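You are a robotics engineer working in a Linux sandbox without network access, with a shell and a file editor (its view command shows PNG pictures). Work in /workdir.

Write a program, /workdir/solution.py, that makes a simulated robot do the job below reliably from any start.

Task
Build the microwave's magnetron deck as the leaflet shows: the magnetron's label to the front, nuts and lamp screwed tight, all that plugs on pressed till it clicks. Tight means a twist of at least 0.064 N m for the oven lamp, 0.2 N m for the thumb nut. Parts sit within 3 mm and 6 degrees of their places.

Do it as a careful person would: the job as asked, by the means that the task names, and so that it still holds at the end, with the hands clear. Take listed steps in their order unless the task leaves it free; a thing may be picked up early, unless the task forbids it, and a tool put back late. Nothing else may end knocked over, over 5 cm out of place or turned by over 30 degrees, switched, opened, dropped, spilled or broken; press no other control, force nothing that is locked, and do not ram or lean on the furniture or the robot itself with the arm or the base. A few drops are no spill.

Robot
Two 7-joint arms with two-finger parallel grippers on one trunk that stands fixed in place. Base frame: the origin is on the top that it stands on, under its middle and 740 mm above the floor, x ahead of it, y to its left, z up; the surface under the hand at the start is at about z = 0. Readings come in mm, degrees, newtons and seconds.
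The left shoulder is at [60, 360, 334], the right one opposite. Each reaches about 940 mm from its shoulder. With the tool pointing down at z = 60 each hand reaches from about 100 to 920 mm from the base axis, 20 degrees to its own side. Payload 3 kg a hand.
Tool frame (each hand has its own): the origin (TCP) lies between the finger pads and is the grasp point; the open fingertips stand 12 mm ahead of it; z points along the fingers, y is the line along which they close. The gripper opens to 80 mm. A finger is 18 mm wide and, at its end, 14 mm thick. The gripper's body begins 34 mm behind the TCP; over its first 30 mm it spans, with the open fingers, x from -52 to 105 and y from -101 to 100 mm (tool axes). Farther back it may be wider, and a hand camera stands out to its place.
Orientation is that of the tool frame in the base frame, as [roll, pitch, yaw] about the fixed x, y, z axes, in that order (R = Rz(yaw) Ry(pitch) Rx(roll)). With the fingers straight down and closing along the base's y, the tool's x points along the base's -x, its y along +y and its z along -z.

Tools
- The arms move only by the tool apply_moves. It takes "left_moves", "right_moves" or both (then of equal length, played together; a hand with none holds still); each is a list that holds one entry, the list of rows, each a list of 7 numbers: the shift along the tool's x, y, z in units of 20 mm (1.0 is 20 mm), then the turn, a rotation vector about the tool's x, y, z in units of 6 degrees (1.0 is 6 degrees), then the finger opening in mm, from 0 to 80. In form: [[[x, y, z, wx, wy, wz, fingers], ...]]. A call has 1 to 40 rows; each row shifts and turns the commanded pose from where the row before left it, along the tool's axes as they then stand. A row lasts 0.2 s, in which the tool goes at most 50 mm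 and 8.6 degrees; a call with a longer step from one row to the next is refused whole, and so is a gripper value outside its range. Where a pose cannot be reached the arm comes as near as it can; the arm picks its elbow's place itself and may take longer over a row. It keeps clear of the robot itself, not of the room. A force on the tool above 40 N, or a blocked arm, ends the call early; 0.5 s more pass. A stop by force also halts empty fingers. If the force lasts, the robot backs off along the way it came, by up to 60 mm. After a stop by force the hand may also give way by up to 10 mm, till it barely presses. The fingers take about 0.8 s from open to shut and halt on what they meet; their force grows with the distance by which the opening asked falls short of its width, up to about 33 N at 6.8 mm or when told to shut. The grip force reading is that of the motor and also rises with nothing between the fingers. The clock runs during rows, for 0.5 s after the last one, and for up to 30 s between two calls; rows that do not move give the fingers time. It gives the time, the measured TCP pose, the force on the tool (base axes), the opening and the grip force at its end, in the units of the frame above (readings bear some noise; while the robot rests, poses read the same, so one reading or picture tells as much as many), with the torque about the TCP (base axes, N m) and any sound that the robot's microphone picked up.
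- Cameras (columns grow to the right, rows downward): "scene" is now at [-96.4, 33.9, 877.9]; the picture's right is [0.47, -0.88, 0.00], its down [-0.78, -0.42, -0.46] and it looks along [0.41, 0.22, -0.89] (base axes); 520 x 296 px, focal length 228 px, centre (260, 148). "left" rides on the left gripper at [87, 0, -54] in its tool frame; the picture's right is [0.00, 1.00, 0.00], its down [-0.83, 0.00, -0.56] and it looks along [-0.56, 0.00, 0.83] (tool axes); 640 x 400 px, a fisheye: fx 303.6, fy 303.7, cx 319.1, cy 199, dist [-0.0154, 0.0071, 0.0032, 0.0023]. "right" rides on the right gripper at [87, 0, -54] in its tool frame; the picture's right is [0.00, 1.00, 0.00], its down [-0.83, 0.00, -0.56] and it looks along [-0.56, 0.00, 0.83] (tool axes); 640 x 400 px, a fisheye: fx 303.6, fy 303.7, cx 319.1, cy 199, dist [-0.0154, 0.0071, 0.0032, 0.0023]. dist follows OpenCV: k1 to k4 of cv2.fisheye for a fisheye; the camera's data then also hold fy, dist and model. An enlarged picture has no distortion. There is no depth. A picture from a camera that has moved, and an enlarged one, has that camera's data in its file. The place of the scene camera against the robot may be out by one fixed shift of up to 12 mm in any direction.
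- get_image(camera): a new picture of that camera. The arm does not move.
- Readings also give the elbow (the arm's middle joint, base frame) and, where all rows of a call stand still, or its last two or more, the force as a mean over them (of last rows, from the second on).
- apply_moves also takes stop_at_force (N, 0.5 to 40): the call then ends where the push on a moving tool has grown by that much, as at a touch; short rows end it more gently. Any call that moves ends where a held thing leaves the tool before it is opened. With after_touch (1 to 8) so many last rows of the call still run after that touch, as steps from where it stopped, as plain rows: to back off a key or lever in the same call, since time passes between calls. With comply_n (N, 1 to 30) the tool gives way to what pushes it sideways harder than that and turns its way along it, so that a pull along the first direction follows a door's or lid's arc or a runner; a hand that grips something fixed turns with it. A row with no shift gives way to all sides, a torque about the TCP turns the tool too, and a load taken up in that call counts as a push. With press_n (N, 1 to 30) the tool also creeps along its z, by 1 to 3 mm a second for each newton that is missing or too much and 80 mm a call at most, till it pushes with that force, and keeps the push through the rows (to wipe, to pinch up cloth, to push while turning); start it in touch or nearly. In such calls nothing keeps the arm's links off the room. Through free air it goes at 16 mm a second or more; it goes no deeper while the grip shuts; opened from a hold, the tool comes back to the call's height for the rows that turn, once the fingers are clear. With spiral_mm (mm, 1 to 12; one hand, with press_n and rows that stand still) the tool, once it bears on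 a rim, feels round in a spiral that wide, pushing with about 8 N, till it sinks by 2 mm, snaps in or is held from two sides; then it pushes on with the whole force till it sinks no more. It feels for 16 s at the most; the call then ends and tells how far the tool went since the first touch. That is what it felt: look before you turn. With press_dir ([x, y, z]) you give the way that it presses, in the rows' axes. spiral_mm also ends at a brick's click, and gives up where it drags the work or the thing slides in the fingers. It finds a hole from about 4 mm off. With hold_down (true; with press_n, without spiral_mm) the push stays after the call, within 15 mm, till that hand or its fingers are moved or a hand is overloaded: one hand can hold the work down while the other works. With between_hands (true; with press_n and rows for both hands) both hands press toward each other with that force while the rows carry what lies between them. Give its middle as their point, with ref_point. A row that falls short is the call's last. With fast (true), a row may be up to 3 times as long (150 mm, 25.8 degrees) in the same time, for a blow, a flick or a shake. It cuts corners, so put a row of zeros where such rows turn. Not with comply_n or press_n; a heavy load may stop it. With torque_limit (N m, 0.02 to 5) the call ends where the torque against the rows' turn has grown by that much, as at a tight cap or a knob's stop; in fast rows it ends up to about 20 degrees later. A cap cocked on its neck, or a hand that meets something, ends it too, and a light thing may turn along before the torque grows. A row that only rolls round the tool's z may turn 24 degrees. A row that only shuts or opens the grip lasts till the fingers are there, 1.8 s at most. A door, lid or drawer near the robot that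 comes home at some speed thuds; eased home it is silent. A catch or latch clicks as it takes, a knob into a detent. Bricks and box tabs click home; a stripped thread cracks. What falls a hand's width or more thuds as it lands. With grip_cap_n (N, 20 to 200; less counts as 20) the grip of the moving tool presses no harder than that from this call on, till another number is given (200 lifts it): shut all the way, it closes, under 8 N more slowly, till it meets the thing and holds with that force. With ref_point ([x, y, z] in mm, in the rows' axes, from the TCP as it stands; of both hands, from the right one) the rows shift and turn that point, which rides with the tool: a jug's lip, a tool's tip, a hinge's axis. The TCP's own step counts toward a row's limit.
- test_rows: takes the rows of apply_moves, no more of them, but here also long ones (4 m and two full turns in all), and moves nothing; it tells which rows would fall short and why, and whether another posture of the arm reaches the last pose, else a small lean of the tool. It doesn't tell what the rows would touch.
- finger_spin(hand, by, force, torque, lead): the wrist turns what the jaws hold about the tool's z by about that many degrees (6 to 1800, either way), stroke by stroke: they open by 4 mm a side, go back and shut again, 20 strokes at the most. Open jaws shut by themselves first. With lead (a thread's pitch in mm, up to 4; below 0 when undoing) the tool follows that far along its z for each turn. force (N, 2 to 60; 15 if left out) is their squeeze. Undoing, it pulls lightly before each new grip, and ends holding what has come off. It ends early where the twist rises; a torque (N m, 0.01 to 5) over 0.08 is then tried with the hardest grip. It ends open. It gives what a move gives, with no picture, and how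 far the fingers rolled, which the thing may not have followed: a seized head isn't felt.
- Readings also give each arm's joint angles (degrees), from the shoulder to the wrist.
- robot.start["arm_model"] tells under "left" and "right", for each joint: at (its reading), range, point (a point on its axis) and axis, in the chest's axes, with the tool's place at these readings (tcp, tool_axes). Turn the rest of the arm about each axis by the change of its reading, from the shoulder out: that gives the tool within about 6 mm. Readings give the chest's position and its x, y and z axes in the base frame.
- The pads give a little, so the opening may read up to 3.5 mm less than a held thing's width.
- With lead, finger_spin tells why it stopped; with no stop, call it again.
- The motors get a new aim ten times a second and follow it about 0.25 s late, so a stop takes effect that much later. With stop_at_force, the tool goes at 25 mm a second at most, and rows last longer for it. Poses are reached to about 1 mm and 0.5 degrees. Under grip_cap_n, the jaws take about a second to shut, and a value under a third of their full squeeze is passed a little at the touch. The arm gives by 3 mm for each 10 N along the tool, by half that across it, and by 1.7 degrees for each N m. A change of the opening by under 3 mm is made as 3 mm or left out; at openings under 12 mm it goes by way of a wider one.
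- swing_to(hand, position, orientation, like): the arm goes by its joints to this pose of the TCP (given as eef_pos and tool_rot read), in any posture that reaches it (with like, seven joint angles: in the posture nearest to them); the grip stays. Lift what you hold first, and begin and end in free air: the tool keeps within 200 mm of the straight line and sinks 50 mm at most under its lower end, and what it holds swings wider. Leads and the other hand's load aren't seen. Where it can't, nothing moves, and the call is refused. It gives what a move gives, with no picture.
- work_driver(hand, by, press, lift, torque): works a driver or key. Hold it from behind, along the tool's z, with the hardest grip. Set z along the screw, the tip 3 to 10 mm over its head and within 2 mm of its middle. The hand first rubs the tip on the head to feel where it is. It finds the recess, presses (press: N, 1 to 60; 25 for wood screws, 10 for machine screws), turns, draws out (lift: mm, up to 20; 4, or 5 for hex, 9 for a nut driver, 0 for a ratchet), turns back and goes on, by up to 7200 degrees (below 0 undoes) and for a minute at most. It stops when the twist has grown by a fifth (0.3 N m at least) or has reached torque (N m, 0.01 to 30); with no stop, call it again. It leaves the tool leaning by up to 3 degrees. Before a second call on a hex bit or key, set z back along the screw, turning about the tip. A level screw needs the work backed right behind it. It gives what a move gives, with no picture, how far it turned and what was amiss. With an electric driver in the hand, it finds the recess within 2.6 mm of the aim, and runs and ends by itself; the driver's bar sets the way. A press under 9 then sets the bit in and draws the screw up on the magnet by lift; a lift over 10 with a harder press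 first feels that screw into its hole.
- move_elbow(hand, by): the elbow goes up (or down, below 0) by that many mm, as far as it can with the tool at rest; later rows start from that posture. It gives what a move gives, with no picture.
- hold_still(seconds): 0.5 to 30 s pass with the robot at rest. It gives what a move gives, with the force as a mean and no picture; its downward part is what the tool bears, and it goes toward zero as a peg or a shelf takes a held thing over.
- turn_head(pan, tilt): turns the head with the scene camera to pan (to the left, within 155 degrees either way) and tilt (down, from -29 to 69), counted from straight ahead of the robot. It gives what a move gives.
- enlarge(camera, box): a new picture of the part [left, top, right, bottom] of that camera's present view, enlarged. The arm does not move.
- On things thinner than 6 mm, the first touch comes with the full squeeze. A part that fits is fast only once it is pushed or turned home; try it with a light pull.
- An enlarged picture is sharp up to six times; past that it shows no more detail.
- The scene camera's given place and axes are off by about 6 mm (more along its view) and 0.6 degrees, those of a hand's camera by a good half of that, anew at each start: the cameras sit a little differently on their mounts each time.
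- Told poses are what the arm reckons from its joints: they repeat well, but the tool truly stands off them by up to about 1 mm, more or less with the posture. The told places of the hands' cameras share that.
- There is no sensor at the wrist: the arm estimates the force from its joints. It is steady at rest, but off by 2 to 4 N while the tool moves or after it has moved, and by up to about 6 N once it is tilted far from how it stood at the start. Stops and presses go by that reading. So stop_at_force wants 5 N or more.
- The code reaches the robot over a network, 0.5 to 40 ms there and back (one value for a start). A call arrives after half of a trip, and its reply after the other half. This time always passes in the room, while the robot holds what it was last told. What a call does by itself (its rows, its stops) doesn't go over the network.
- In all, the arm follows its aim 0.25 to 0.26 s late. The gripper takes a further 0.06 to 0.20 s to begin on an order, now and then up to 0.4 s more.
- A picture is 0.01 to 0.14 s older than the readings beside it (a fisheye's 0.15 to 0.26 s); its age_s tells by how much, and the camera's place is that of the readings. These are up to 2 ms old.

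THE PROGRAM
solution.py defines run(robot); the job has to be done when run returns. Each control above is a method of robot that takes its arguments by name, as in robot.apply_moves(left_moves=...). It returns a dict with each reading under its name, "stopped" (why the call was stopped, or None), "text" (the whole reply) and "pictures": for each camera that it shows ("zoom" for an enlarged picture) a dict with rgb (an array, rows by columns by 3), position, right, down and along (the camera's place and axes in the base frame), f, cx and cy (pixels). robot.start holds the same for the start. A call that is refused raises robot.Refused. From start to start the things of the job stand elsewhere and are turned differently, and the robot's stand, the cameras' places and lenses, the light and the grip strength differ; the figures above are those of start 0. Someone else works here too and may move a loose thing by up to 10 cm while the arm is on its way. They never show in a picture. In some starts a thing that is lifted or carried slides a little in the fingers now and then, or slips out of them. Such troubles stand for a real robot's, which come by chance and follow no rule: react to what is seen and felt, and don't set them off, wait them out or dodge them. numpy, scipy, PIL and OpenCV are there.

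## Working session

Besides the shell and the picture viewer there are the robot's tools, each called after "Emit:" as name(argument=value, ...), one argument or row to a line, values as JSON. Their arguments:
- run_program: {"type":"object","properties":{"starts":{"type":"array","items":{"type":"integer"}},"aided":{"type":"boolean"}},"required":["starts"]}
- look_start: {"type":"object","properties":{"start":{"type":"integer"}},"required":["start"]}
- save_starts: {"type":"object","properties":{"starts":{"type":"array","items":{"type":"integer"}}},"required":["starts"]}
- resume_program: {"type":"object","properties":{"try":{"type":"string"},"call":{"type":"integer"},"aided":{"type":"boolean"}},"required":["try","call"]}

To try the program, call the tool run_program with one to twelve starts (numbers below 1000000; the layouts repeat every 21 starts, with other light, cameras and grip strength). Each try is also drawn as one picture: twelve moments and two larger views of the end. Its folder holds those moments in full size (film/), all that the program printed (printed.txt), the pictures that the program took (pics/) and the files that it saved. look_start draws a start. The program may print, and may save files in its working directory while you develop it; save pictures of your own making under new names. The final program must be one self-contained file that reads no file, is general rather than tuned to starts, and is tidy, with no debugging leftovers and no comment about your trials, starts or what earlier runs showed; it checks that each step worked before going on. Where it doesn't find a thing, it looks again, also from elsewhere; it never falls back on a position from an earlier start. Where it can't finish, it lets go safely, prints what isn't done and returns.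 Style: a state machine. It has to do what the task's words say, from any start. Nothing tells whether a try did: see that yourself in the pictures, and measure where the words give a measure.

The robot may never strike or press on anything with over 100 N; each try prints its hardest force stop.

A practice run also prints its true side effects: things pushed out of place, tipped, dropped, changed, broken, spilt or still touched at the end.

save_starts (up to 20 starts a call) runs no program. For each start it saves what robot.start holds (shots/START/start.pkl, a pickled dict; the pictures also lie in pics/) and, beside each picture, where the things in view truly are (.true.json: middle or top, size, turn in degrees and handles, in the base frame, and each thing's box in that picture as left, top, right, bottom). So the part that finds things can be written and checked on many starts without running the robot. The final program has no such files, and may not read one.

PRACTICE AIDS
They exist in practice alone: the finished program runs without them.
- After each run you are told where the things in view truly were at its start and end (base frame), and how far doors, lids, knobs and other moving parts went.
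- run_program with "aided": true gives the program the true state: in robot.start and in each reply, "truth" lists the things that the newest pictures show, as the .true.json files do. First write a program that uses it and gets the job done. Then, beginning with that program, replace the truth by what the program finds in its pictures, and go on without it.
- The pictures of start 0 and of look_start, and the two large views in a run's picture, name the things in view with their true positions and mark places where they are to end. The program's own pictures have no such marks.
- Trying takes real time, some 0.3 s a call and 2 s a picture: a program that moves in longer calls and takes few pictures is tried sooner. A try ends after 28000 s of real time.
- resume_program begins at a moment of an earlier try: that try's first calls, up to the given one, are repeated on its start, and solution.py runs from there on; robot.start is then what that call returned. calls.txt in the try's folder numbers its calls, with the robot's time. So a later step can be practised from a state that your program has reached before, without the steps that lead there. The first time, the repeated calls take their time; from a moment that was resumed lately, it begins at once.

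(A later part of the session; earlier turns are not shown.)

```bash
cd /workdir; ls -R runs/003_start0 | head -50; cut -c1-700 runs/003_start0/printed.txt | head -80; cat runs/003_start0/calls.txt
```

```text
runs/003_start0:
calls.txt
film
film.png
pics
printed.txt
solution.py
zr0.png
zr1.png
zr2.png
zr3.png
zr4.png
zr5.png

runs/003_start0/film:
00_0s.png
01_0s.png
02_0s.png
03_0s.png
04_0s.png
05_0s.png
06_3s.png
07_3s.png
08_3s.png
09_3s.png
10_3s.png
11_3s.png

runs/003_start0/pics:
000_left.json
000_left.png
000_right.json
000_right.png
000_scene.json
000_scene.png
001_zoom.json
001_zoom.png
002_zoom.json
002_zoom.png
003_zoom.json
003_zoom.png
004_zoom.json
004_zoom.png
005_zoom.json
005_zoom.png
006_zoom.json
006_zoom.png
007_zoom.json
007_zoom.png
['Refused', '__class__', '__delattr__', '__dict__', '__dir__', '__doc__', '__eq__', '__firstlineno__', '__format__', '__ge__', '__getattr__', '__getattribute__', '__getstate__', '__gt__', '__hash__', '__init__', '__init_subclass__', '__le__', '__lt__', '__module__', '__ne__', '__new__', '__reduce__', '__reduce_ex__', '__repr__', '__setattr__', '__sizeof__', '__static_attributes__', '__str__', '__subclasshook__', '__weakref__', '_answer', '_n', 'start']
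/workdir/runs/003_start0
3.13.15 (main, Aug  5 2026, 12:25:43) [GCC 15.3.0]
[{'name': 'magnetron deck', 'centre': [280.0, 250.0, 30.0], 'size': [430.0, 200.0, 59.0], 'yaw': -90.0, 'tilt': 0, 'foot_top_z': [0.0, 59.0]}, {'name': 'mesh gasket', 'centre': [455.0, 326.0, 19.0], 'size': [41.0, 41.0, 4.0], 'yaw': -87.0, 'tilt': 0, 'foot_top_z': [17.0, 21.0]}, {'name': 'magnetron', 'centre': [211.0, 543.0, 65.0], 'size': [86.0, 180.0, 105.0], 'yaw': -88.0, 'tilt': 0, 'foot_top_z': [12.0, 117.0]}, {'name': 'fan motor', 'centre': [304.0, -23.0, 27.0], 'size': [54.0, 164.0, 53.0], 'yaw': -85.0, 'tilt': 0, 'foot_top_z': [0.0, 53.0]}, {'name': 'air duct', 'centre': [344.0, 691.0, 50.0], 'size': [44.0, 106.0, 100.0], 'yaw': 165.0, 'tilt': 0, 'foot_top_z': [0.0, 100.0]}, {'name':
0 1.624243974685669 {'position': array([424.7,  50.9, 405.8]), 'right': array([-0.0012,  1.    ,  0.0017]), 'down': array([0.8276, 0.    , 0.5614]), 'along': array([ 0.5614,  0.0021, -0.8275]), 'f': 1071.4, 'cx': 70.7, 'cy': 574.7, 'age_s': 0.214, 'rgb': (640, 640, 3)} 3.53 times; it has an f, cx and cy of its own
1 3.1883935928344727 {'position': array([424.7,  51. , 405.8]), 'right': array([-0.0013,  1.    ,  0.0018]), 'down': array([8.276e-01, 1.000e-04, 5.615e-01]), 'along': array([ 0.5615,  0.0023, -0.8275]), 'f': 586.4, 'cx': -270.8, 'cy': 512.6, 'age_s': 0.21, 'rgb': (640, 640, 3)} 1.93 times; it has an f, cx and cy of its own
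2 4.5373694896698 {'position': array([424.7,  51. , 405.8]), 'right': array([-0.0011,  1.    ,  0.0017]), 'down': array([ 8.274e-01, -1.000e-04,  5.617e-01]), 'along': array([ 0.5617,  0.0022, -0.8273]), 'f': 1120.0, 'cx': 70.9, 'cy': 315.8, 'age_s': 0.196, 'rgb': (640, 640, 3)} 3.69 times; it has an f, cx and cy of its own
3 5.838341951370239 {'position': array([424.8,  50.9, 405.8]), 'right': array([-0.001 ,  1.    ,  0.0017]), 'down': array([ 8.274e-01, -1.000e-04,  5.617e-01]), 'along': array([ 0.5617,  0.0021, -0.8274]), 'f': 643.3, 'cx': -297.0, 'cy': 316.5, 'age_s': 0.206, 'rgb': (640, 640, 3)} 2.12 times; it has an f, cx and cy of its own
4 7.15869140625 {'position': array([424.8,  50.9, 405.8]), 'right': array([-0.001 ,  1.    ,  0.0017]), 'down': array([ 8.274e-01, -2.000e-04,  5.617e-01]), 'along': array([ 0.5617,  0.002 , -0.8274]), 'f': 1063.5, 'cx': 70.6, 'cy': 38.6, 'age_s': 0.205, 'rgb': (640, 640, 3)} 3.50 times; it has an f, cx and cy of its own
5 8.611130475997925 {'position': array([424.8,  50.9, 405.8]), 'right': array([-0.001 ,  1.    ,  0.0016]), 'down': array([ 8.274e-01, -1.000e-04,  5.617e-01]), 'along': array([ 0.5617,  0.002 , -0.8274]), 'f': 578.1, 'cx': -267.2, 'cy': 109.8, 'age_s': 0.212, 'rgb': (640, 640, 3)} 1.90 times; it has an f, cx and cy of its own
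9.394832849502563 {'position': array([-96.4,  33.9, 877.9]), 'right': array([ 0.4706, -0.8823,  0.    ]), 'down': array([-0.7823, -0.4173, -0.4625]), 'along': array([ 0.4081,  0.2177, -0.8866]), 'f': 643.1, 'cx': 133.1, 'cy': 360.8, 'age_s': 0.034, 'rgb': (296, 520, 3)}
10.05204153060913 time_s: 2.1
left_eef_pos: [433.1, 511.2, 324.6]
left_tool_rot: [-180.0, 0.0, 179.9]
left_force: [2.6, 0.3, -1.5]
left_torque: [-0.02, 0.2, -0.07]
left_opening: 79.9
left_gripper_force: 0.1
left_joint angles: [-22.0, -24.9, -0.1, 145.3, 0.0, 59.6, -22.1]
left_elbow: [5.9, 338.1, 654.8]
right_eef_pos: [512.3, 50.5, 351.6]
right_tool_rot: [180.0, 0.0, 180.0]
right_force: [-0.2, 0.2, -0.2]
right_torque: [-0.03, -0.02, 0.01]
right_opening: 79.9
right_gripper_force: 0.2
right_joint angles: [37.8, 10.2, 4.8, 102.5, -0.9, 67.3, 42.8]
right_elbow: [163.8, -270.9, 631.0]
left joints allow a turn about the tool's z of: [240.0, -190.0]
chest position: [0.0, -0.1, 333.9]
chest axes: [[1.0, 0.0, 0.0], [0.0, 1.0, 0.0], [0.0, 0.0, 1.0]]
head pan, tilt: [28.1, 62.5] dict_keys(['stopped', 'text', 'time_s', 'left_eef_pos', 'left_tool_rot', 'left_force', 'left_torque', 'left_opening', 'left_gripper_force', 'left_joint angles', 'left_elbow', 'right_eef_pos', 'right_tool_rot', 'right_force', 'right_torque', 'right_opening', 'right_gripper_force', 'right_joint angles', 'right_elbow', "left joints allow a turn about the tool's z of", 'chest position', 'chest axes', 'head pan, tilt', 'truth', 'pictures']) dict_keys([])
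10.187360763549805 {'stopped': None, 'text': 'every row is in reach', 'every row is in reach': '', 'truth': [{'name': 'magnetron deck', 'centre': [280.0, 250.0, 30.0], 'size': [430.0, 200.0, 59.0], 'yaw': -90.0, 'tilt': 0, 'foot_top_z': [0.0, 59.0]}, {'name': 'mesh gasket', 'centre': [455.0, 326.0, 19.0], 'size': [41.0, 41.0, 4.0], 'yaw': -87.0, 'tilt': 0, 'foot_top_z': [17.0, 21.0]}, {'name': 'magnetron', 'centre': [211.0, 543.0, 65.0], 'size': [86.0, 180.0, 105.0], 'yaw': -88.0, 'tilt': 0, 'foot_top_z': [12.0, 117.0]}, {'name': 'fan motor', 'centre': [304.0, -23.0, 27.0], 'size': [54.0, 164.0, 53.0], 'yaw': -85.0, 'tilt': 0, 'foot_top_z': [0.0, 53.0]}, {'name': 'air duct', 'centre': [344.0
10.985323905944824 {'stopped': None, 'text': 'time_s: 3.1\nleft_eef_pos: [433.2, 511.2, 324.5]\nleft_tool_rot: [-180.0, -0.1, 179.9]\nleft_force: [2.4, 0.3, -1.3]\nleft_mean force: [2.47, 0.17, -1.28]\nleft_torque: [0.01, 0.15, -0.08]\nleft_opening: 79.9\nleft_gripper_force: 0.1\nleft_joint angles: [-22.0, -24.8, -0.1, 145.3, 0.0, 59.6, -22.1]\nleft_elbow: [5.9, 338.1, 654.8]\nright_eef_pos: [512.3, 50.4, 351.6]\nright_tool_rot: [180.0, 0.0, 180.0]\nright_force: [-0.3, 0.1, -0.1]\nright_mean force: [-0.2, 0.17, -0.17]\nright_torque: [0.0, -0.03, 0.01]\nright_opening: 79.9\nright_gripper_force: 0.0\nright_joint angles: [37.8, 10.2, 4.8, 102.5, -0.9, 67.3, 42.8]\nright_elbow: [163.8, -270.9, 6
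1 0.0 s enlarge
2 0.3 s enlarge
3 0.5 s enlarge
4 0.7 s enlarge
5 0.9 s enlarge
6 1.1 s enlarge
7 1.4 s enlarge
8 2.1 s apply_moves
9 2.1 s test_rows
10 3.1 s hold_still
```

```bash
cd /workdir/runs/003_start0; python3 -c "
from PIL import Image
import numpy as np
ims=[np.array(Image.open(f'zr{i}.png')) for i in range(6)]
Image.fromarray(np.vstack([np.hstack([ims[5],ims[4]]),np.hstack([ims[1],ims[0]])])).save('/tmp/m.png')
"
```

```text
(no output)
```

View /tmp/m.png

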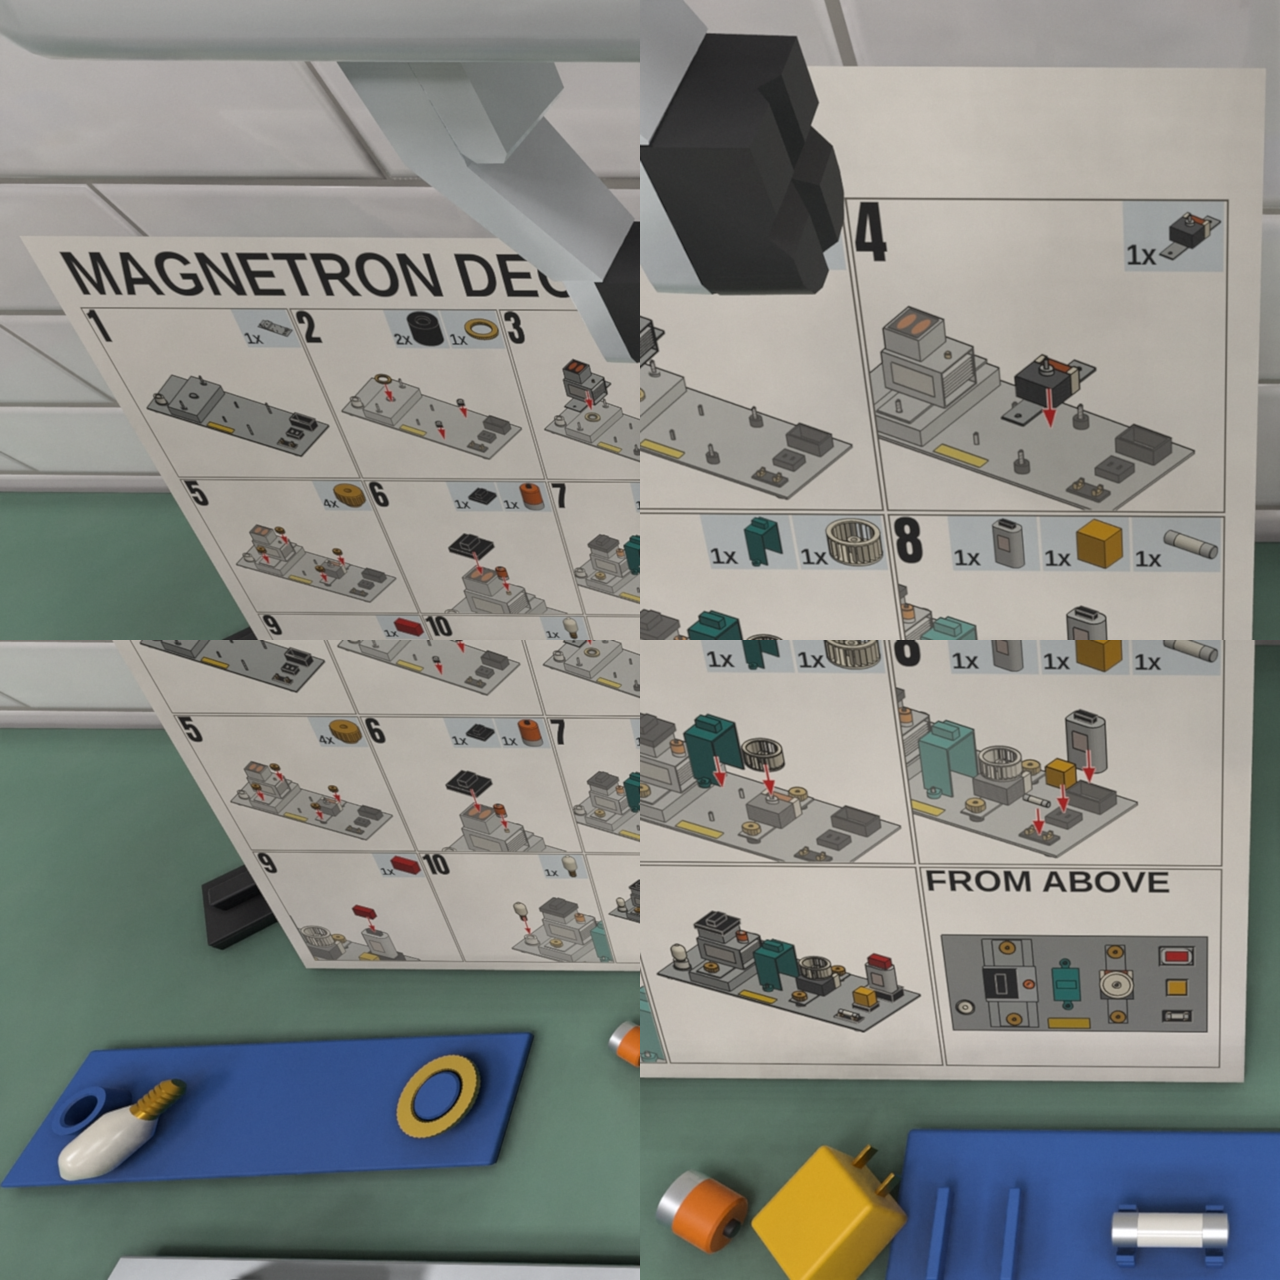

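View /workdir/runs/003_start0/film.png

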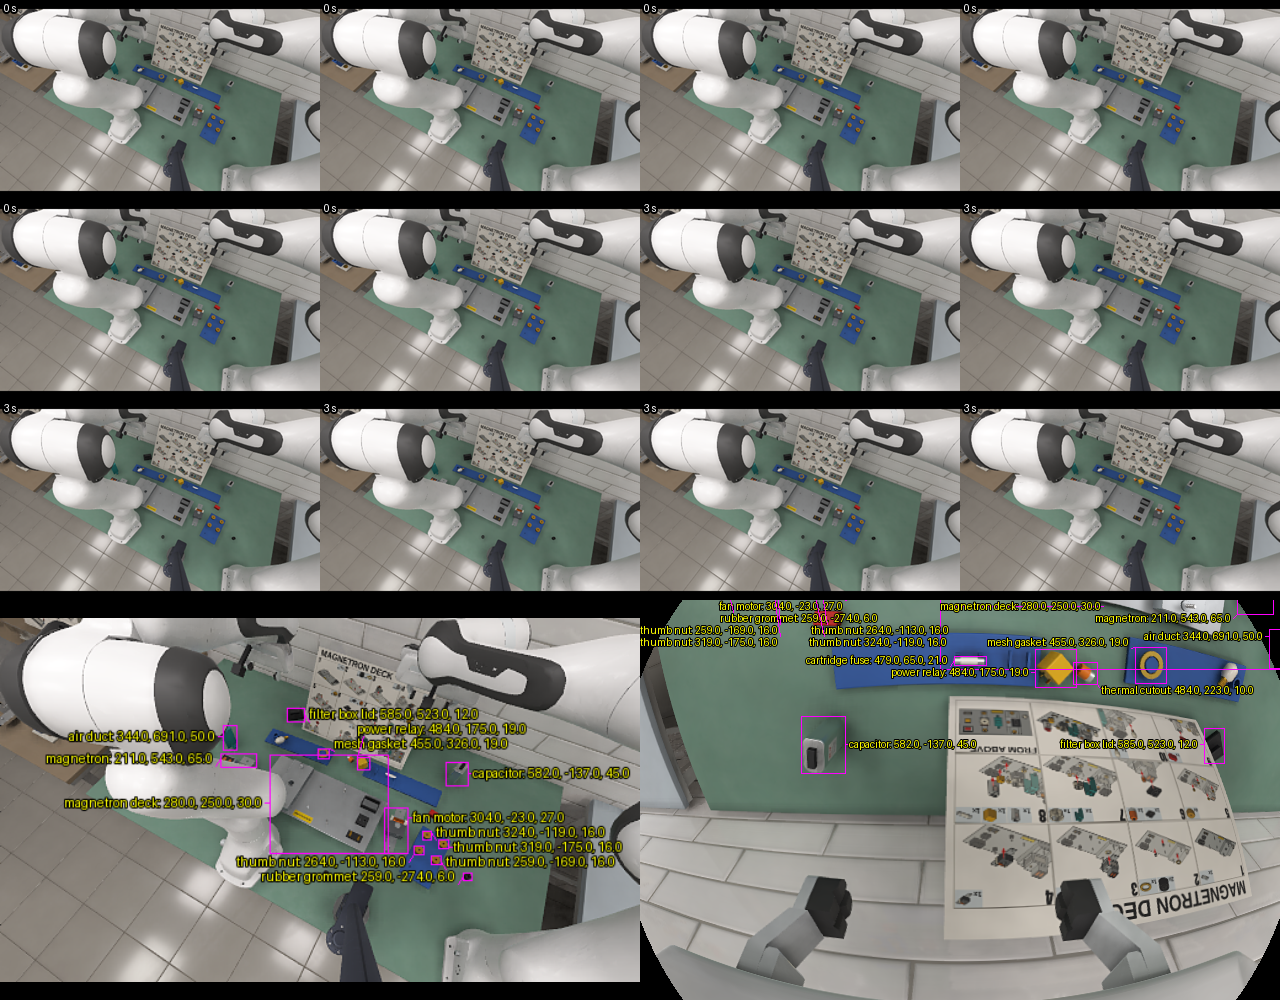

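```bash
mkdir -p /workdir/dev; cd /workdir; cat > dev/ex.py <<'EOF'
"""exploration helpers"""
import numpy as np, time, json
from scipy.spatial.transform import Rotation as Rot
CAM_P=np.array([87.,0,-54]); 
_a=np.array([-0.5612,0,0.8277]); _a/=np.linalg.norm(_a)
CAM_R=np.column_stack([[0,1,0],np.cross(_a,[0,1,0]),_a])
def Rz(d): return Rot.from_euler('z',d,degrees=True).as_matrix()
def Ry(d): return Rot.from_euler('y',d,degrees=True).as_matrix()
def Rx(d): return Rot.from_euler('x',d,degrees=True).as_matrix()
DOWN=np.diag([-1.,1,-1])
class X:
    def __init__(s,robot):
        s.r=robot; s.last=robot.start; s.open={h:robot.start.get(h+'_opening',80) for h in('left','right')}; s.t0=time.time(); s.truth={}
        for h in s.open:
            if s.open[h]>79: s.open[h]=80
    def call(s,name,**k):
        t=time.time()
        r=getattr(s.r,name)(**k)
        if 'left_eef_pos' in r: s.last=r
        if r.get('stopped'): print('  stopped',name,r['stopped'])
        s.dt=time.time()-t
        return r
    def pose(s,h):
        return np.array(s.last[h+'_eef_pos']),Rot.from_euler('xyz',s.last[h+'_tool_rot'],degrees=True).as_matrix()
    def rows(s,h,way,op=None,v=40,w=8):
        p,R=s.pose(h); op=s.open[h] if op is None else op; rows=[]
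        for p1,R1 in way:
            p1=np.array(p1,float); R1=R if R1 is None else R1
            rv=Rot.from_matrix(R.T@R1).as_rotvec()
            n=max(1,int(np.ceil(max(np.linalg.norm(p1-p)/v,np.degrees(np.linalg.norm(rv))/w))))
            d=(p1-p)/n; dR=Rot.from_rotvec(rv/n).as_matrix()
            for i in range(n):
                rows.append([*(R.T@d/20),*(np.degrees(rv/n)/6),op]); R=R@dR
            p=p1
        return [[float(x) for x in r] for r in rows]
    def go(s,h,*way,op=None,v=40,w=8,**k):
        rows=s.rows(h,way,op,v,w)
        if op is not None: s.open[h]=op
        for i in range(0,len(rows),40):
            r=s.call('apply_moves',**{h+'_moves':[rows[i:i+40]]},**k)
            if r['stopped']: break
        p,R=s.pose(h)
        e=np.linalg.norm(p-way[-1][0])
        if e>3: print('  off by',round(e,1),h,p,s.last[h+'_joint angles'])
        return r
    def swing(s,h,p,R,like=None):
        k=dict(hand=h,position=[float(x) for x in p],orientation=[float(x) for x in Rot.from_matrix(R).as_euler('xyz',degrees=True)])
        if like is not None: k['like']=[float(x) for x in like]
        return s.call('swing_to',**k)
    def viewpose(s,target,yaw,tilt,dist):
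        """camera axis through target; yaw of tool; tilt = angle of the optical axis from the vertical"""
        R=Rz(yaw)@DOWN@Ry(34.14-tilt)
        a=R@CAM_R[:,2]
        return np.array(target,float)-a*dist-R@CAM_P,R
    def zoom(s,h,target,size):
        p,R=s.pose(h); c=CAM_R.T@(R.T@(np.array(target,float)-p)-CAM_P)
        th=np.arctan2(np.hypot(c[0],c[1]),c[2]); u=np.array([319.1,199])+303.6*th*c[:2]/max(1e-9,np.hypot(c[0],c[1]))
        r=max(size/2/np.linalg.norm(c)*303.6,50)
        b=[max(0,u[0]-r),max(0,u[1]-r),min(640,u[0]+r),min(400,u[1]+r)]
        return s.call('enlarge',camera=h,box=[int(x) for x in b])
    def show(s,h):
        l=s.last
        print(h,l['time_s'],l[h+'_eef_pos'],l[h+'_tool_rot'],'F',l[h+'_force'],'op',l[h+'_opening'],l[h+'_gripper_force'],'q',l[h+'_joint angles'],'dt %.1f'%s.dt)
EOF
cat > solution.py <<'EOF'
import sys; sys.path.insert(0,'/workdir/dev')
from ex import *
def run(robot):
    x=X(robot)
    h='left'
    x.go('right',([400,-300,350],DOWN)); x.show('right')
    n=0
    for tgt,yaw,tilt,dist,size in [([280,250,10],0,0,420,500),([280,380,20],0,0,250,240),([280,250,10],0,0,250,240),([280,110,10],0,0,250,240),
         ([280,380,20],0,50,250,240),([280,250,10],0,50,250,240),([280,110,10],0,50,250,200),([280,110,10],-80,50,250,200),([280,380,20],70,50,300,240)]:
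        p,R=x.viewpose(tgt,yaw,tilt,dist)
        x.go(h,(p,R)); x.show(h)
        r=x.zoom(h,tgt,size); print('zoom',r['text'],x.dt)
    for b in [[0,0,260,148],[200,0,400,120]]:
        x.call('enlarge',camera='scene',box=b)
EOF
```

```text
(no output)
```

Emit:
run_program(
  starts=[0],
)

```text
start 0: the program ran to its end; ended at 15 s after 21 calls; force stops 0; side effects: none; picture: runs/004_start0/film.png
truly, at the start (base frame, mm): magnetron deck middle [280.0, 250.0, 30.0], turned -90.0 degrees; mesh gasket middle [455.0, 326.0, 19.0], turned -87.0 degrees; magnetron middle [211.0, 543.0, 65.0], turned -88.0 degrees; fan motor middle [304.0, -23.0, 27.0], turned -85.0 degrees; air duct middle [344.0, 691.0, 50.0], turned 165.0 degrees; capacitor middle [582.0, -137.0, 45.0], turned -12.0 degrees; rubber grommet middle [259.0, -274.0, 6.0], turned -171.0 degrees; thumb nut middle [264.0, -113.0, 16.0], turned -96.0 degrees; thumb nut middle [259.0, -169.0, 16.0], turned -96.0 degrees; thumb nut middle [324.0, -119.0, 16.0], turned -96.0 degrees; thumb nut middle [319.0, -175.0, 16.0], turned -96.0 degrees; thermal cutout middle [484.0, 223.0, 10.0], turned 65.0 degrees; filter box lid middle [585.0, 523.0, 12.0], turned 38.0 degrees; blower wheel middle [233.0, 735.0, 14.0], turned 42.0 degrees; cartridge fuse middle [479.0, 65.0, 21.0], turned -90.0 degrees; power relay middle [484.0, 175.0, 19.0], turned -132.0 degrees
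truly, at the end (base frame, mm): magnetron deck middle [280.0, 250.0, 30.0], turned -90.0 degrees; mesh gasket middle [455.0, 326.0, 19.0], turned -87.0 degrees; magnetron middle [211.0, 543.0, 65.0], turned -88.0 degrees; fan motor middle [304.0, -23.0, 27.0], turned -85.0 degrees; air duct middle [344.0, 691.0, 50.0], turned 165.0 degrees; capacitor middle [582.0, -137.0, 45.0], turned -12.0 degrees; rubber grommet middle [259.0, -274.0, 6.0], turned -171.0 degrees; rubber grommet middle [65.0, 113.0, 6.0], turned 88.0 degrees; thumb nut middle [264.0, -113.0, 16.0], turned -96.0 degrees; thumb nut middle [259.0, -169.0, 16.0], turned -96.0 degrees; thumb nut middle [324.0, -119.0, 16.0], turned -96.0 degrees; thumb nut middle [319.0, -175.0, 16.0], turned -96.0 degrees; thermal cutout middle [484.0, 223.0, 10.0], turned 65.0 degrees; filter box lid middle [585.0, 523.0, 12.0], turned 38.0 degrees; blower wheel middle [233.0, 735.0, 14.0], turned 42.0 degrees; cartridge fuse middle [479.0, 65.0, 21.0], turned -90.0 degrees
right 2.5 [400.0, -299.4, 349.2] [179.8, 0.1, -179.9] F [-1.2, -0.9, 0.6] op 79.9 0.2 q [22.9, -38.5, -11.5, 151.2, -7.6, 66.7, 16.8] dt 1.9
left 4.6 [321.5, 249.6, 337.2] [179.8, -34.2, 179.7] F [2.3, 2.1, 1.9] op 79.9 0.0 q [-6.2, -26.8, 20.2, 141.5, 13.9, 98.3, 6.7] dt 1.4
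zoom 1.33 times; it has an f, cx and cy of its own 1.67582368850708
left 6.4 [321.0, 379.5, 174.8] [-179.8, -34.4, -179.9] F [0.6, 0.6, 1.4] op 79.9 0.0 q [-15.3, -12.1, 12.4, 156.3, 0.6, 69.9, -4.2] dt 1.2
zoom 1.81 times; it has an f, cx and cy of its own 1.5041460990905762
left 7.7 [322.0, 249.8, 167.3] [179.9, -34.0, -179.9] F [2.0, 1.4, -0.7] op 79.9 0.1 q [-4.2, -8.8, 21.8, 153.9, 13.3, 68.0, 7.7] dt 1.1
zoom 1.84 times; it has an f, cx and cy of its own 1.3164801597595215
left 9.0 [321.5, 109.7, 166.7] [179.9, -34.0, 180.0] F [1.9, 1.3, 0.4] op 79.9 0.0 q [4.9, 1.2, 30.3, 143.4, 20.0, 65.7, 22.1] dt 0.9
zoom 1.84 times; it has an f, cx and cy of its own 1.4376270771026611
  off by 149.3 left [254.8 247.2 159. ] [-30.6, -98.4, 80.6, 173.7, 77.8, 107.4, -25.1]
left 11.7 [254.8, 247.2, 159.0] [180.0, -8.8, -179.9] F [0.0, 1.4, 0.7] op 79.9 0.0 q [-30.6, -98.4, 80.6, 173.7, 77.8, 107.4, -25.1] dt 2.3
zoom 1.30 times; it has an f, cx and cy of its own 1.6937534809112549
  off by 69.8 left [254.6 246.8 159.2] [-30.6, -98.3, 80.5, 173.6, 77.8, 107.4, -25.0]
left 12.4 [254.6, 246.8, 159.2] [-179.9, -8.9, -180.0] F [0.1, 1.3, 0.5] op 79.9 0.1 q [-30.6, -98.3, 80.5, 173.6, 77.8, 107.4, -25.0] dt 0.5
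zoom 1.72 times; it has an f, cx and cy of its own 1.271873950958252
  off by 149.8 left [254.  243.  158.8] [-29.4, -98.5, 80.7, 173.6, 78.1, 107.2, -23.8]
left 13.2 [254.0, 243.0, 158.8] [179.9, -8.5, -179.9] F [1.2, 3.1, 0.9] op 79.9 0.0 q [-29.4, -98.5, 80.7, 173.6, 78.1, 107.2, -23.8] dt 0.5
zoom 1.83 times; it has an f, cx and cy of its own 1.3188366889953613
  off by 42.7 left [255.3 240.2 158.9] [-28.4, -98.3, 80.8, 173.9, 78.8, 106.2, -26.5]
left 13.9 [255.3, 240.2, 158.9] [-179.5, -7.5, 176.5] F [1.3, 1.2, 1.6] op 79.9 0.1 q [-28.4, -98.3, 80.8, 173.9, 78.8, 106.2, -26.5] dt 0.6
zoom 1.89 times; it has an f, cx and cy of its own 1.3796916007995605
  off by 36.6 left [256.5 240.6 159.6] [-28.6, -98.4, 80.7, 173.9, 78.9, 106.0, -24.5]
left 14.6 [256.5, 240.6, 159.6] [-179.7, -7.2, 178.5] F [0.2, 0.8, 0.4] op 79.9 0.0 q [-28.6, -98.4, 80.7, 173.9, 78.9, 106.0, -24.5] dt 0.7
zoom 1.25 times; it has an f, cx and cy of its own 1.4084668159484863
```

```bash
cd /workdir; cat > dev/mont.py <<'EOF'
import sys, numpy as np, cv2
def mont(files,cols=2,out='/tmp/m.png',size=640):
    ims=[]
    for f in files:
        im=cv2.imread(f) if isinstance(f,str) else f
        s=size/max(im.shape[:2]); im=cv2.resize(im,None,fx=s,fy=s,interpolation=cv2.INTER_AREA if s<1 else cv2.INTER_CUBIC)
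        if isinstance(f,str): cv2.putText(im,f.split('/')[-1][:-4],(4,14),0,0.45,(0,255,255),1)
        ims.append(im)
    H=max(i.shape[0] for i in ims); W=max(i.shape[1] for i in ims)
    ims=[cv2.copyMakeBorder(i,0,H-i.shape[0],0,W-i.shape[1],0) for i in ims]
    while len(ims)%cols: ims.append(ims[0]*0)
    cv2.imwrite(out,np.vstack([np.hstack(ims[i:i+cols]) for i in range(0,len(ims),cols)]))
if __name__=='__main__':
    mont(sys.argv[3:],int(sys.argv[1]),size=int(sys.argv[2]))
EOF
python3 dev/mont.py 2 640 runs/004_start0/pics/00[1-4]_zoom.png
```

```text
(no output)
```

View /tmp/m.png

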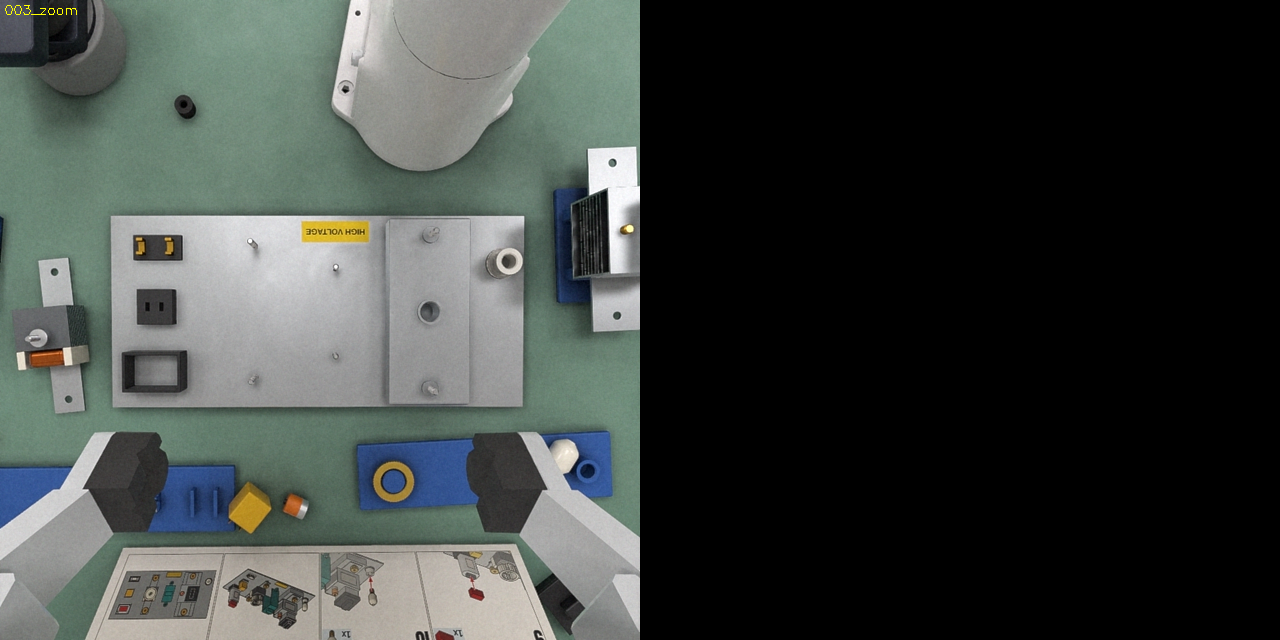

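```bash
cd /workdir; ls runs/004_start0/pics/*.png; python3 dev/mont.py 2 640 runs/004_start0/pics/0{05,07,09,11}_zoom.png
```

```text
runs/004_start0/pics/000_left.png
runs/004_start0/pics/000_right.png
runs/004_start0/pics/000_scene.png
runs/004_start0/pics/003_zoom.png
runs/004_start0/pics/006_zoom.png
runs/004_start0/pics/008_zoom.png
runs/004_start0/pics/010_zoom.png
runs/004_start0/pics/013_zoom.png
runs/004_start0/pics/015_zoom.png
runs/004_start0/pics/017_zoom.png
runs/004_start0/pics/019_zoom.png
runs/004_start0/pics/021_zoom.png
runs/004_start0/pics/022_zoom.png
runs/004_start0/pics/023_zoom.png[ WARN:0@0.006] global loadsave.cpp:275 findDecoder imread_('runs/004_start0/pics/005_zoom.png'): can't open/read file: check file path/integrity
Traceback (most recent call last):
  File "/workdir/dev/mont.py", line 14, in <module>
    mont(sys.argv[3:],int(sys.argv[1]),size=int(sys.argv[2]))
    ~~~~^^^^^^^^^^^^^^^^^^^^^^^^^^^^^^^^^^^^^^^^^^^^^^^^^^^^^
  File "/workdir/dev/mont.py", line 6, in mont
    s=size/max(im.shape[:2]); im=cv2.resize(im,None,fx=s,fy=s,interpolation=cv2.INTER_AREA if s<1 else cv2.INTER_CUBIC)
               ^^^^^^^^
AttributeError: 'NoneType' object has no attribute 'shape'
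```

View /tmp/m.png

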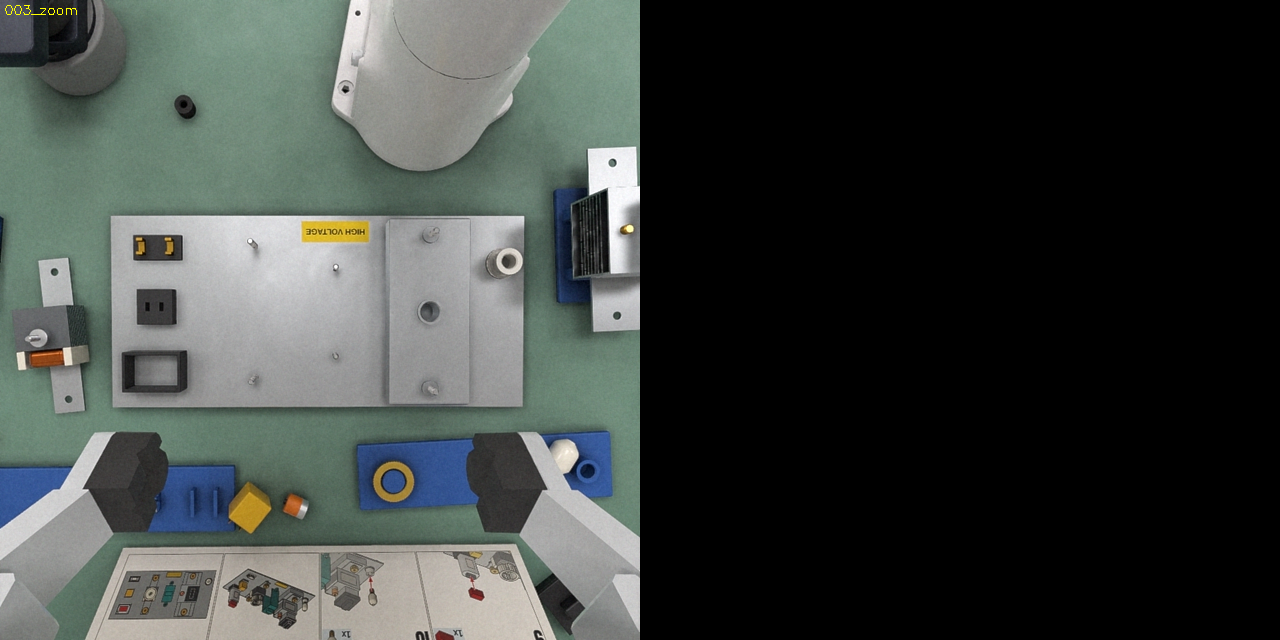

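```bash
cd /workdir; python3 dev/mont.py 2 640 runs/004_start0/pics/0{06,08,10,13}_zoom.png
```

```text
(no output)
```

View /tmp/m.png

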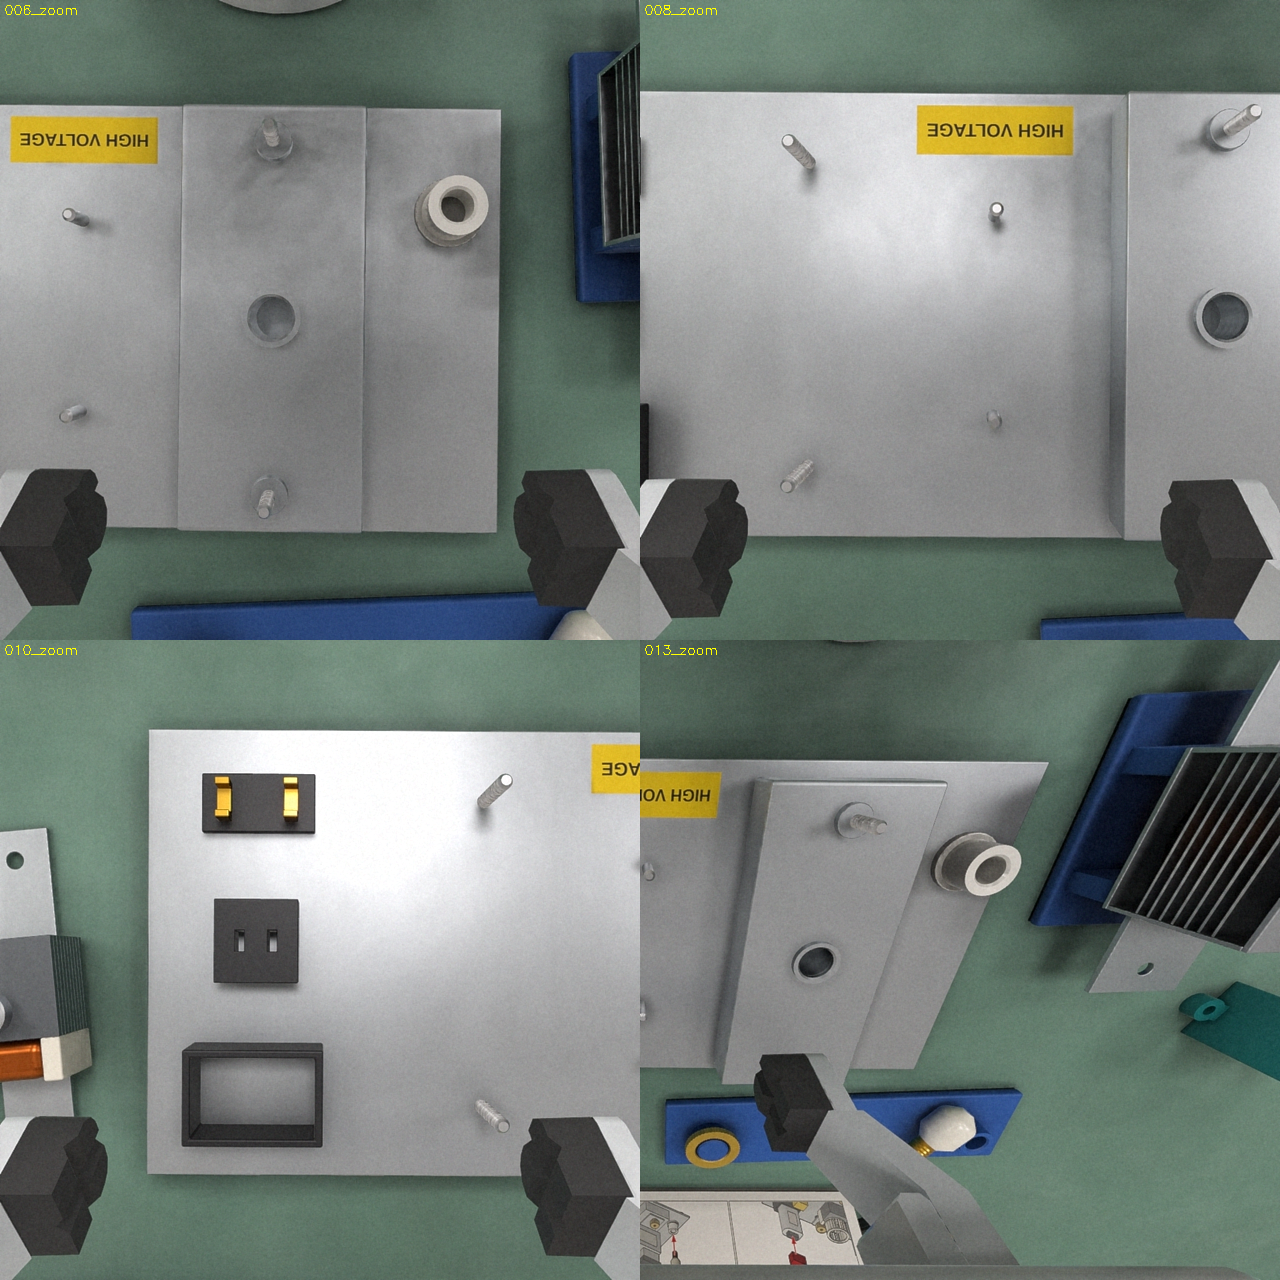

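```bash
cd /workdir; cat > dev/kin.py <<'EOF'
import numpy as np
# Panda-like chain in standard angles; SIGN/OFFS convert to the robot's readings
D3,A4,D5,A7,D7=316.,82.5,384.,88.,207.
def rx(a):
    c,s=np.cos(a),np.sin(a); return np.array([[1,0,0],[0,c,-s],[0,s,c]])
def rzb(q):
    c,s=np.cos(q),np.sin(q); R=np.zeros(q.shape+(3,3)); R[...,0,0]=c;R[...,1,1]=c;R[...,0,1]=-s;R[...,1,0]=s;R[...,2,2]=1; return R
DH=[(0,0,0),(0,-90,0),(0,90,D3),(A4,90,0),(-A4,-90,D5),(0,90,0),(A7,90,D7)]
def fk(q):
    q=np.radians(np.asarray(q,float)); R=np.broadcast_to(np.eye(3),q.shape[:-1]+(3,3)); p=np.zeros(q.shape[:-1]+(3,)); out=[]
    for i,(a,al,d) in enumerate(DH):
        p=p+R[...,0]*a; R=R@rx(np.radians(al))@rzb(q[...,i]); p=p+R[...,2]*d; out.append((p,R))
    return out
if __name__=='__main__':
    import pickle
    from scipy.spatial.transform import Rotation as Rot
    for s in range(4):
      d=pickle.load(open(f'/workdir/shots/{s}/start.pkl','rb'))
      for h,sg in(('left',[-1,1,-1,-1,-1,-1,-1]),('right',[1,1,1,-1,-1,-1,-1])):
        m=d['arm_model'][h]; q=np.array(m['at'])*sg+[0,0,0,0,0,180,0]
        f=fk(q); print(h,[round(float(np.dot(f[i][1][:,2],m['axis'][i])),3) for i in range(7)],f[6][0]+m['point'][0]-m['tcp'],Rot.from_matrix(f[6][1].T@np.array(m['tool_axes']).T).as_rotvec(degrees=True).round(2), m['point'][0])
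EOF
python3 dev/kin.py
```

```text
left [-1.0, 1.0, -1.0, -1.0, -1.0, -1.0, -1.0] [ 0.01177491 -0.0327502  -0.01669845] [  0.   0. 180.] [60.0, 360.0, 0.0]
right [1.0, 1.0, 1.0, -1.0, 1.0, -0.999, 1.0] [-3.46140004  3.71793428 -0.02485509] [ -0.    -1.91 -95.08] [60.0, -360.0, 0.0]
left [-1.0, 1.0, -1.0, -1.0, -1.0, -1.0, -1.0] [-0.01454249 -0.07857387 -0.05630999] [ -0.   0. 180.] [60.0, 360.0, 0.0]
right [1.0, 1.0, 1.0, -1.0, 1.0, -1.0, 1.0] [-1.05006203  1.85115516 -0.02293358] [-1.0000e-02 -9.7000e-01 -1.2351e+02] [60.0, -360.0, 0.0]
left [-1.0, 1.0, -1.0, -1.0, -1.0, -1.0, -1.0] [-0.01864181 -0.00103883  0.01533257] [  0.     0.   179.99] [60.0, 360.0, 0.0]
right [1.0, 1.0, 1.0, -1.0, 1.0, -1.0, 1.0] [-0.19996337  0.66644657 -0.037328  ] [ 1.0000e-02 -3.2000e-01 -1.4876e+02] [60.0, -360.0, 0.0]
left [-1.0, 1.0, -1.0, -1.0, -1.0, -1.0, -1.0] [-0.0072574   0.04730843 -0.07750856] [ 2.0e-02 -1.0e-02  1.8e+02] [60.0, 360.0, 0.0]
right [1.0, 1.0, 1.0, -1.0, 1.0, -0.997, 0.998] [-7.03251677  8.60944761  0.30385464] [  -0.     -4.49 -101.87] [60.0, -360.0, 0.0]
```

```bash
cd /workdir; cat > dev/kin.py <<'EOF'
import numpy as np
D3,A4,D5,A7,D7=316.,82.5,384.,88.,207.
SIGN={'left':np.array([-1,1,-1,-1,-1,-1,-1.]),'right':np.array([1,1,1,-1,1,-1,1.])}
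OFFS=np.array([0,0,0,0,0,180.,0])
SH={'left':np.array([60,360,334.]),'right':np.array([60,-360,334.])}
LIM=np.array([[-164,164],[-99,99],[-164,164],[6,174],[-164,164],[-33,179],[-209,119.]])
FLIP=np.diag([-1.,-1,1])
def rx(a):
    c,s=np.cos(np.radians(a)),np.sin(np.radians(a)); return np.array([[1,0,0],[0,c,-s],[0,s,c]])
def rzb(q):
    c,s=np.cos(q),np.sin(q); R=np.zeros(np.shape(q)+(3,3)); R[...,0,0]=c;R[...,1,1]=c;R[...,0,1]=-s;R[...,1,0]=s;R[...,2,2]=1; return R
DH=[(0,0,0),(0,-90,0),(0,90,D3),(A4,90,0),(-A4,-90,D5),(0,90,0),(A7,90,D7)]
def fk(h,q):
    q=np.radians(np.asarray(q,float)*SIGN[h]+OFFS); R=np.broadcast_to(np.eye(3),q.shape[:-1]+(3,3)); p=np.zeros(q.shape[:-1]+(3,))+SH[h]; out=[]
    for i,(a,al,d) in enumerate(DH):
        p=p+R[...,0]*a; R=R@rx(al)@rzb(q[...,i]); p=p+R[...,2]*d; out.append((p,R))
    out[-1]=(p,R@FLIP)
    return out
def ik(h,p,R,step=2.):
    q7=np.radians(np.arange(LIM[6,0],LIM[6,1],step)*SIGN[h][6])
    R6=R@FLIP@rzb(-q7)@rx(-90)
    w=p-SH[h]-D7*R[:,2]-A7*R6[...,0]
    a,b=np.hypot(D3,A4),np.hypot(D5,A4)
    with np.errstate(invalid='ignore'):
        q4=np.arccos((a*a+b*b-(w*w).sum(-1))/(2*a*b))+np.arctan2(D3,A4)+np.arctan2(D5,A4)-2*np.pi
        c,s=np.cos(q4),np.sin(q4)
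        ux=A4-A4*c-D3*s; uz=-D5+A4*s-D3*c
        v=-np.einsum('nji,nj->ni',R6,w)
        s5=np.arcsin(v[:,2]/ux)
    out=[]
    for q5 in(s5,np.pi-s5):
        q6=np.arctan2(uz,ux*np.cos(q5))-np.arctan2(v[:,1],v[:,0])
        R3=R6@np.swapaxes(rx(90)@rzb(q4)@rx(-90)@rzb(q5)@rx(90)@rzb(q6),1,2)
        for sg in(1,-1):
            q2=sg*np.arccos(np.clip(R3[:,2,2],-1,1)); q1=np.arctan2(sg*R3[:,1,2],sg*R3[:,0,2]); q3=np.arctan2(sg*R3[:,2,1],-sg*R3[:,2,0])
            out.append(np.column_stack([q1,q2,q3,q4,q5,q6,q7]))
    q=(np.degrees(np.vstack(out))-OFFS)*SIGN[h]
    mid=LIM.mean(1); q=(q-mid+180)%360-180+mid
    return q[((q>LIM[:,0])&(q<LIM[:,1])).all(1)]
def margin(q): return np.minimum(q-LIM[:,0],LIM[:,1]-q).min(-1)
def best(h,p,R,near=None):
    q=ik(h,np.array(p,float),R)
    if not len(q): return None
    m=np.minimum(q-LIM[:,0],LIM[:,1]-q); f=fk(h,q)
    c=(np.exp(-m/12)).sum(1)*3-f[3][0][:,2]/200+np.abs(q[:,0])/200+np.abs(q[:,4])/200
    if near is not None: c+=np.abs(q-near).sum(1)/400
    return q[np.argmin(c)]
if __name__=='__main__':
    import pickle,time
    from scipy.spatial.transform import Rotation as Rot
    for s in range(3):
      d=pickle.load(open(f'/workdir/shots/{s}/start.pkl','rb'))
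      for h in('left','right'):
        m=d['arm_model'][h]; p,R=fk(h,m['at'])[6]; print(p-d[h+'_eef_pos'],np.abs(R-np.array(m['tool_axes']).T).max(),m['range']==LIM.tolist())
        t=time.time(); q=ik(h,p,R); t=time.time()-t; print(len(q),np.abs(fk(h,q)[6][0]-p).max(),np.abs(fk(h,q)[6][1]-R).max(),t,best(h,p,R).round(),m['at'])
    D=np.diag([-1.,1,-1])
    for z in (20,60,150,250):
      print(z,[(r,None if best('left',[60+r,360,z],D) is None else int(margin(ik('left',np.array([60+r,360,z]),D)).max())) for r in [100,130,160,190,220,250,280,310,340,740,760,780,800]])
EOF
python3 dev/kin.py
```

```text
[ 0.31177491 -0.0327502  -0.01669845] 4.2842625440405325e-05 True
101 5.684341886080801e-13 1.2707933663702597e-15 0.0008151531219482422 [ -3. -25. -18. 147.  -9.  57. -15.] [-22.03, -23.41, -0.01, 147.17, -0.01, 56.29, -22.08]
[-0.05279743  0.19869909  0.00028831] 6.964256078792622e-05 True
77 1.1937117960769683e-12 1.9240793854014004e-15 0.0005021095275878906 [  2.  14.  44. 102. -10.  68.  49.] [37.76, 10.17, 4.82, 102.54, -0.92, 67.34, 42.81]
[-0.11454249 -0.07857387  0.04369001] 4.35739583136128e-05 True
102 9.094947017729282e-13 1.424069060373609e-15 0.0005567073822021484 [  1. -11.  -7. 134.  -2.  57.  -5.] [-6.65, -10.69, 0.38, 134.1, 0.09, 56.59, -6.3]
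[ 0.01951284 -0.05219955 -0.03700447] 0.00011385834920298461 True
90 1.3073986337985843e-12 1.8701132222659345e-15 0.0004506111145019531 [ -8.   6.  37. 120.  -4.  56.  31.] [23.21, 4.46, 5.07, 119.64, -0.48, 55.94, 28.51]
[-0.11864181 -0.00103883 -0.08466743] 0.00010175725484930577 True
103 3.979039320256561e-13 1.0404275097714022e-15 0.0004954338073730469 [  4. -14.   4. 143.   1.  51.   7.] [4.23, -13.83, 3.77, 142.86, 1.16, 50.96, 7.16]
[-0.01599436  0.01190076  0.1613605 ] 0.00010633497214449731 True
94 2.1032064978498966e-12 3.635682250049954e-15 0.00040912628173828125 [-37.   2.  54. 114.  -2.  65.  17.] [10.86, 1.31, 4.84, 113.91, -0.13, 64.8, 15.68]
20 [(100, None), (130, 3), (160, 8), (190, 12), (220, 16), (250, 21), (280, 20), (310, 17), (340, 19), (740, 39), (760, 35), (780, 29), (800, None)]
60 [(100, None), (130, 1), (160, 6), (190, 10), (220, 15), (250, 17), (280, 14), (310, 11), (340, 16), (740, 44), (760, 40), (780, 34), (800, 25)]
150 [(100, None), (130, 0), (160, 4), (190, 4), (220, 3), (250, 2), (280, 4), (310, 9), (340, 14), (740, 53), (760, 48), (780, 42), (800, 34)]
250 [(100, None), (130, None), (160, None), (190, None), (220, 0), (250, 4), (280, 9), (310, 13), (340, 18), (740, 59), (760, 54), (780, 45), (800, None)]
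```

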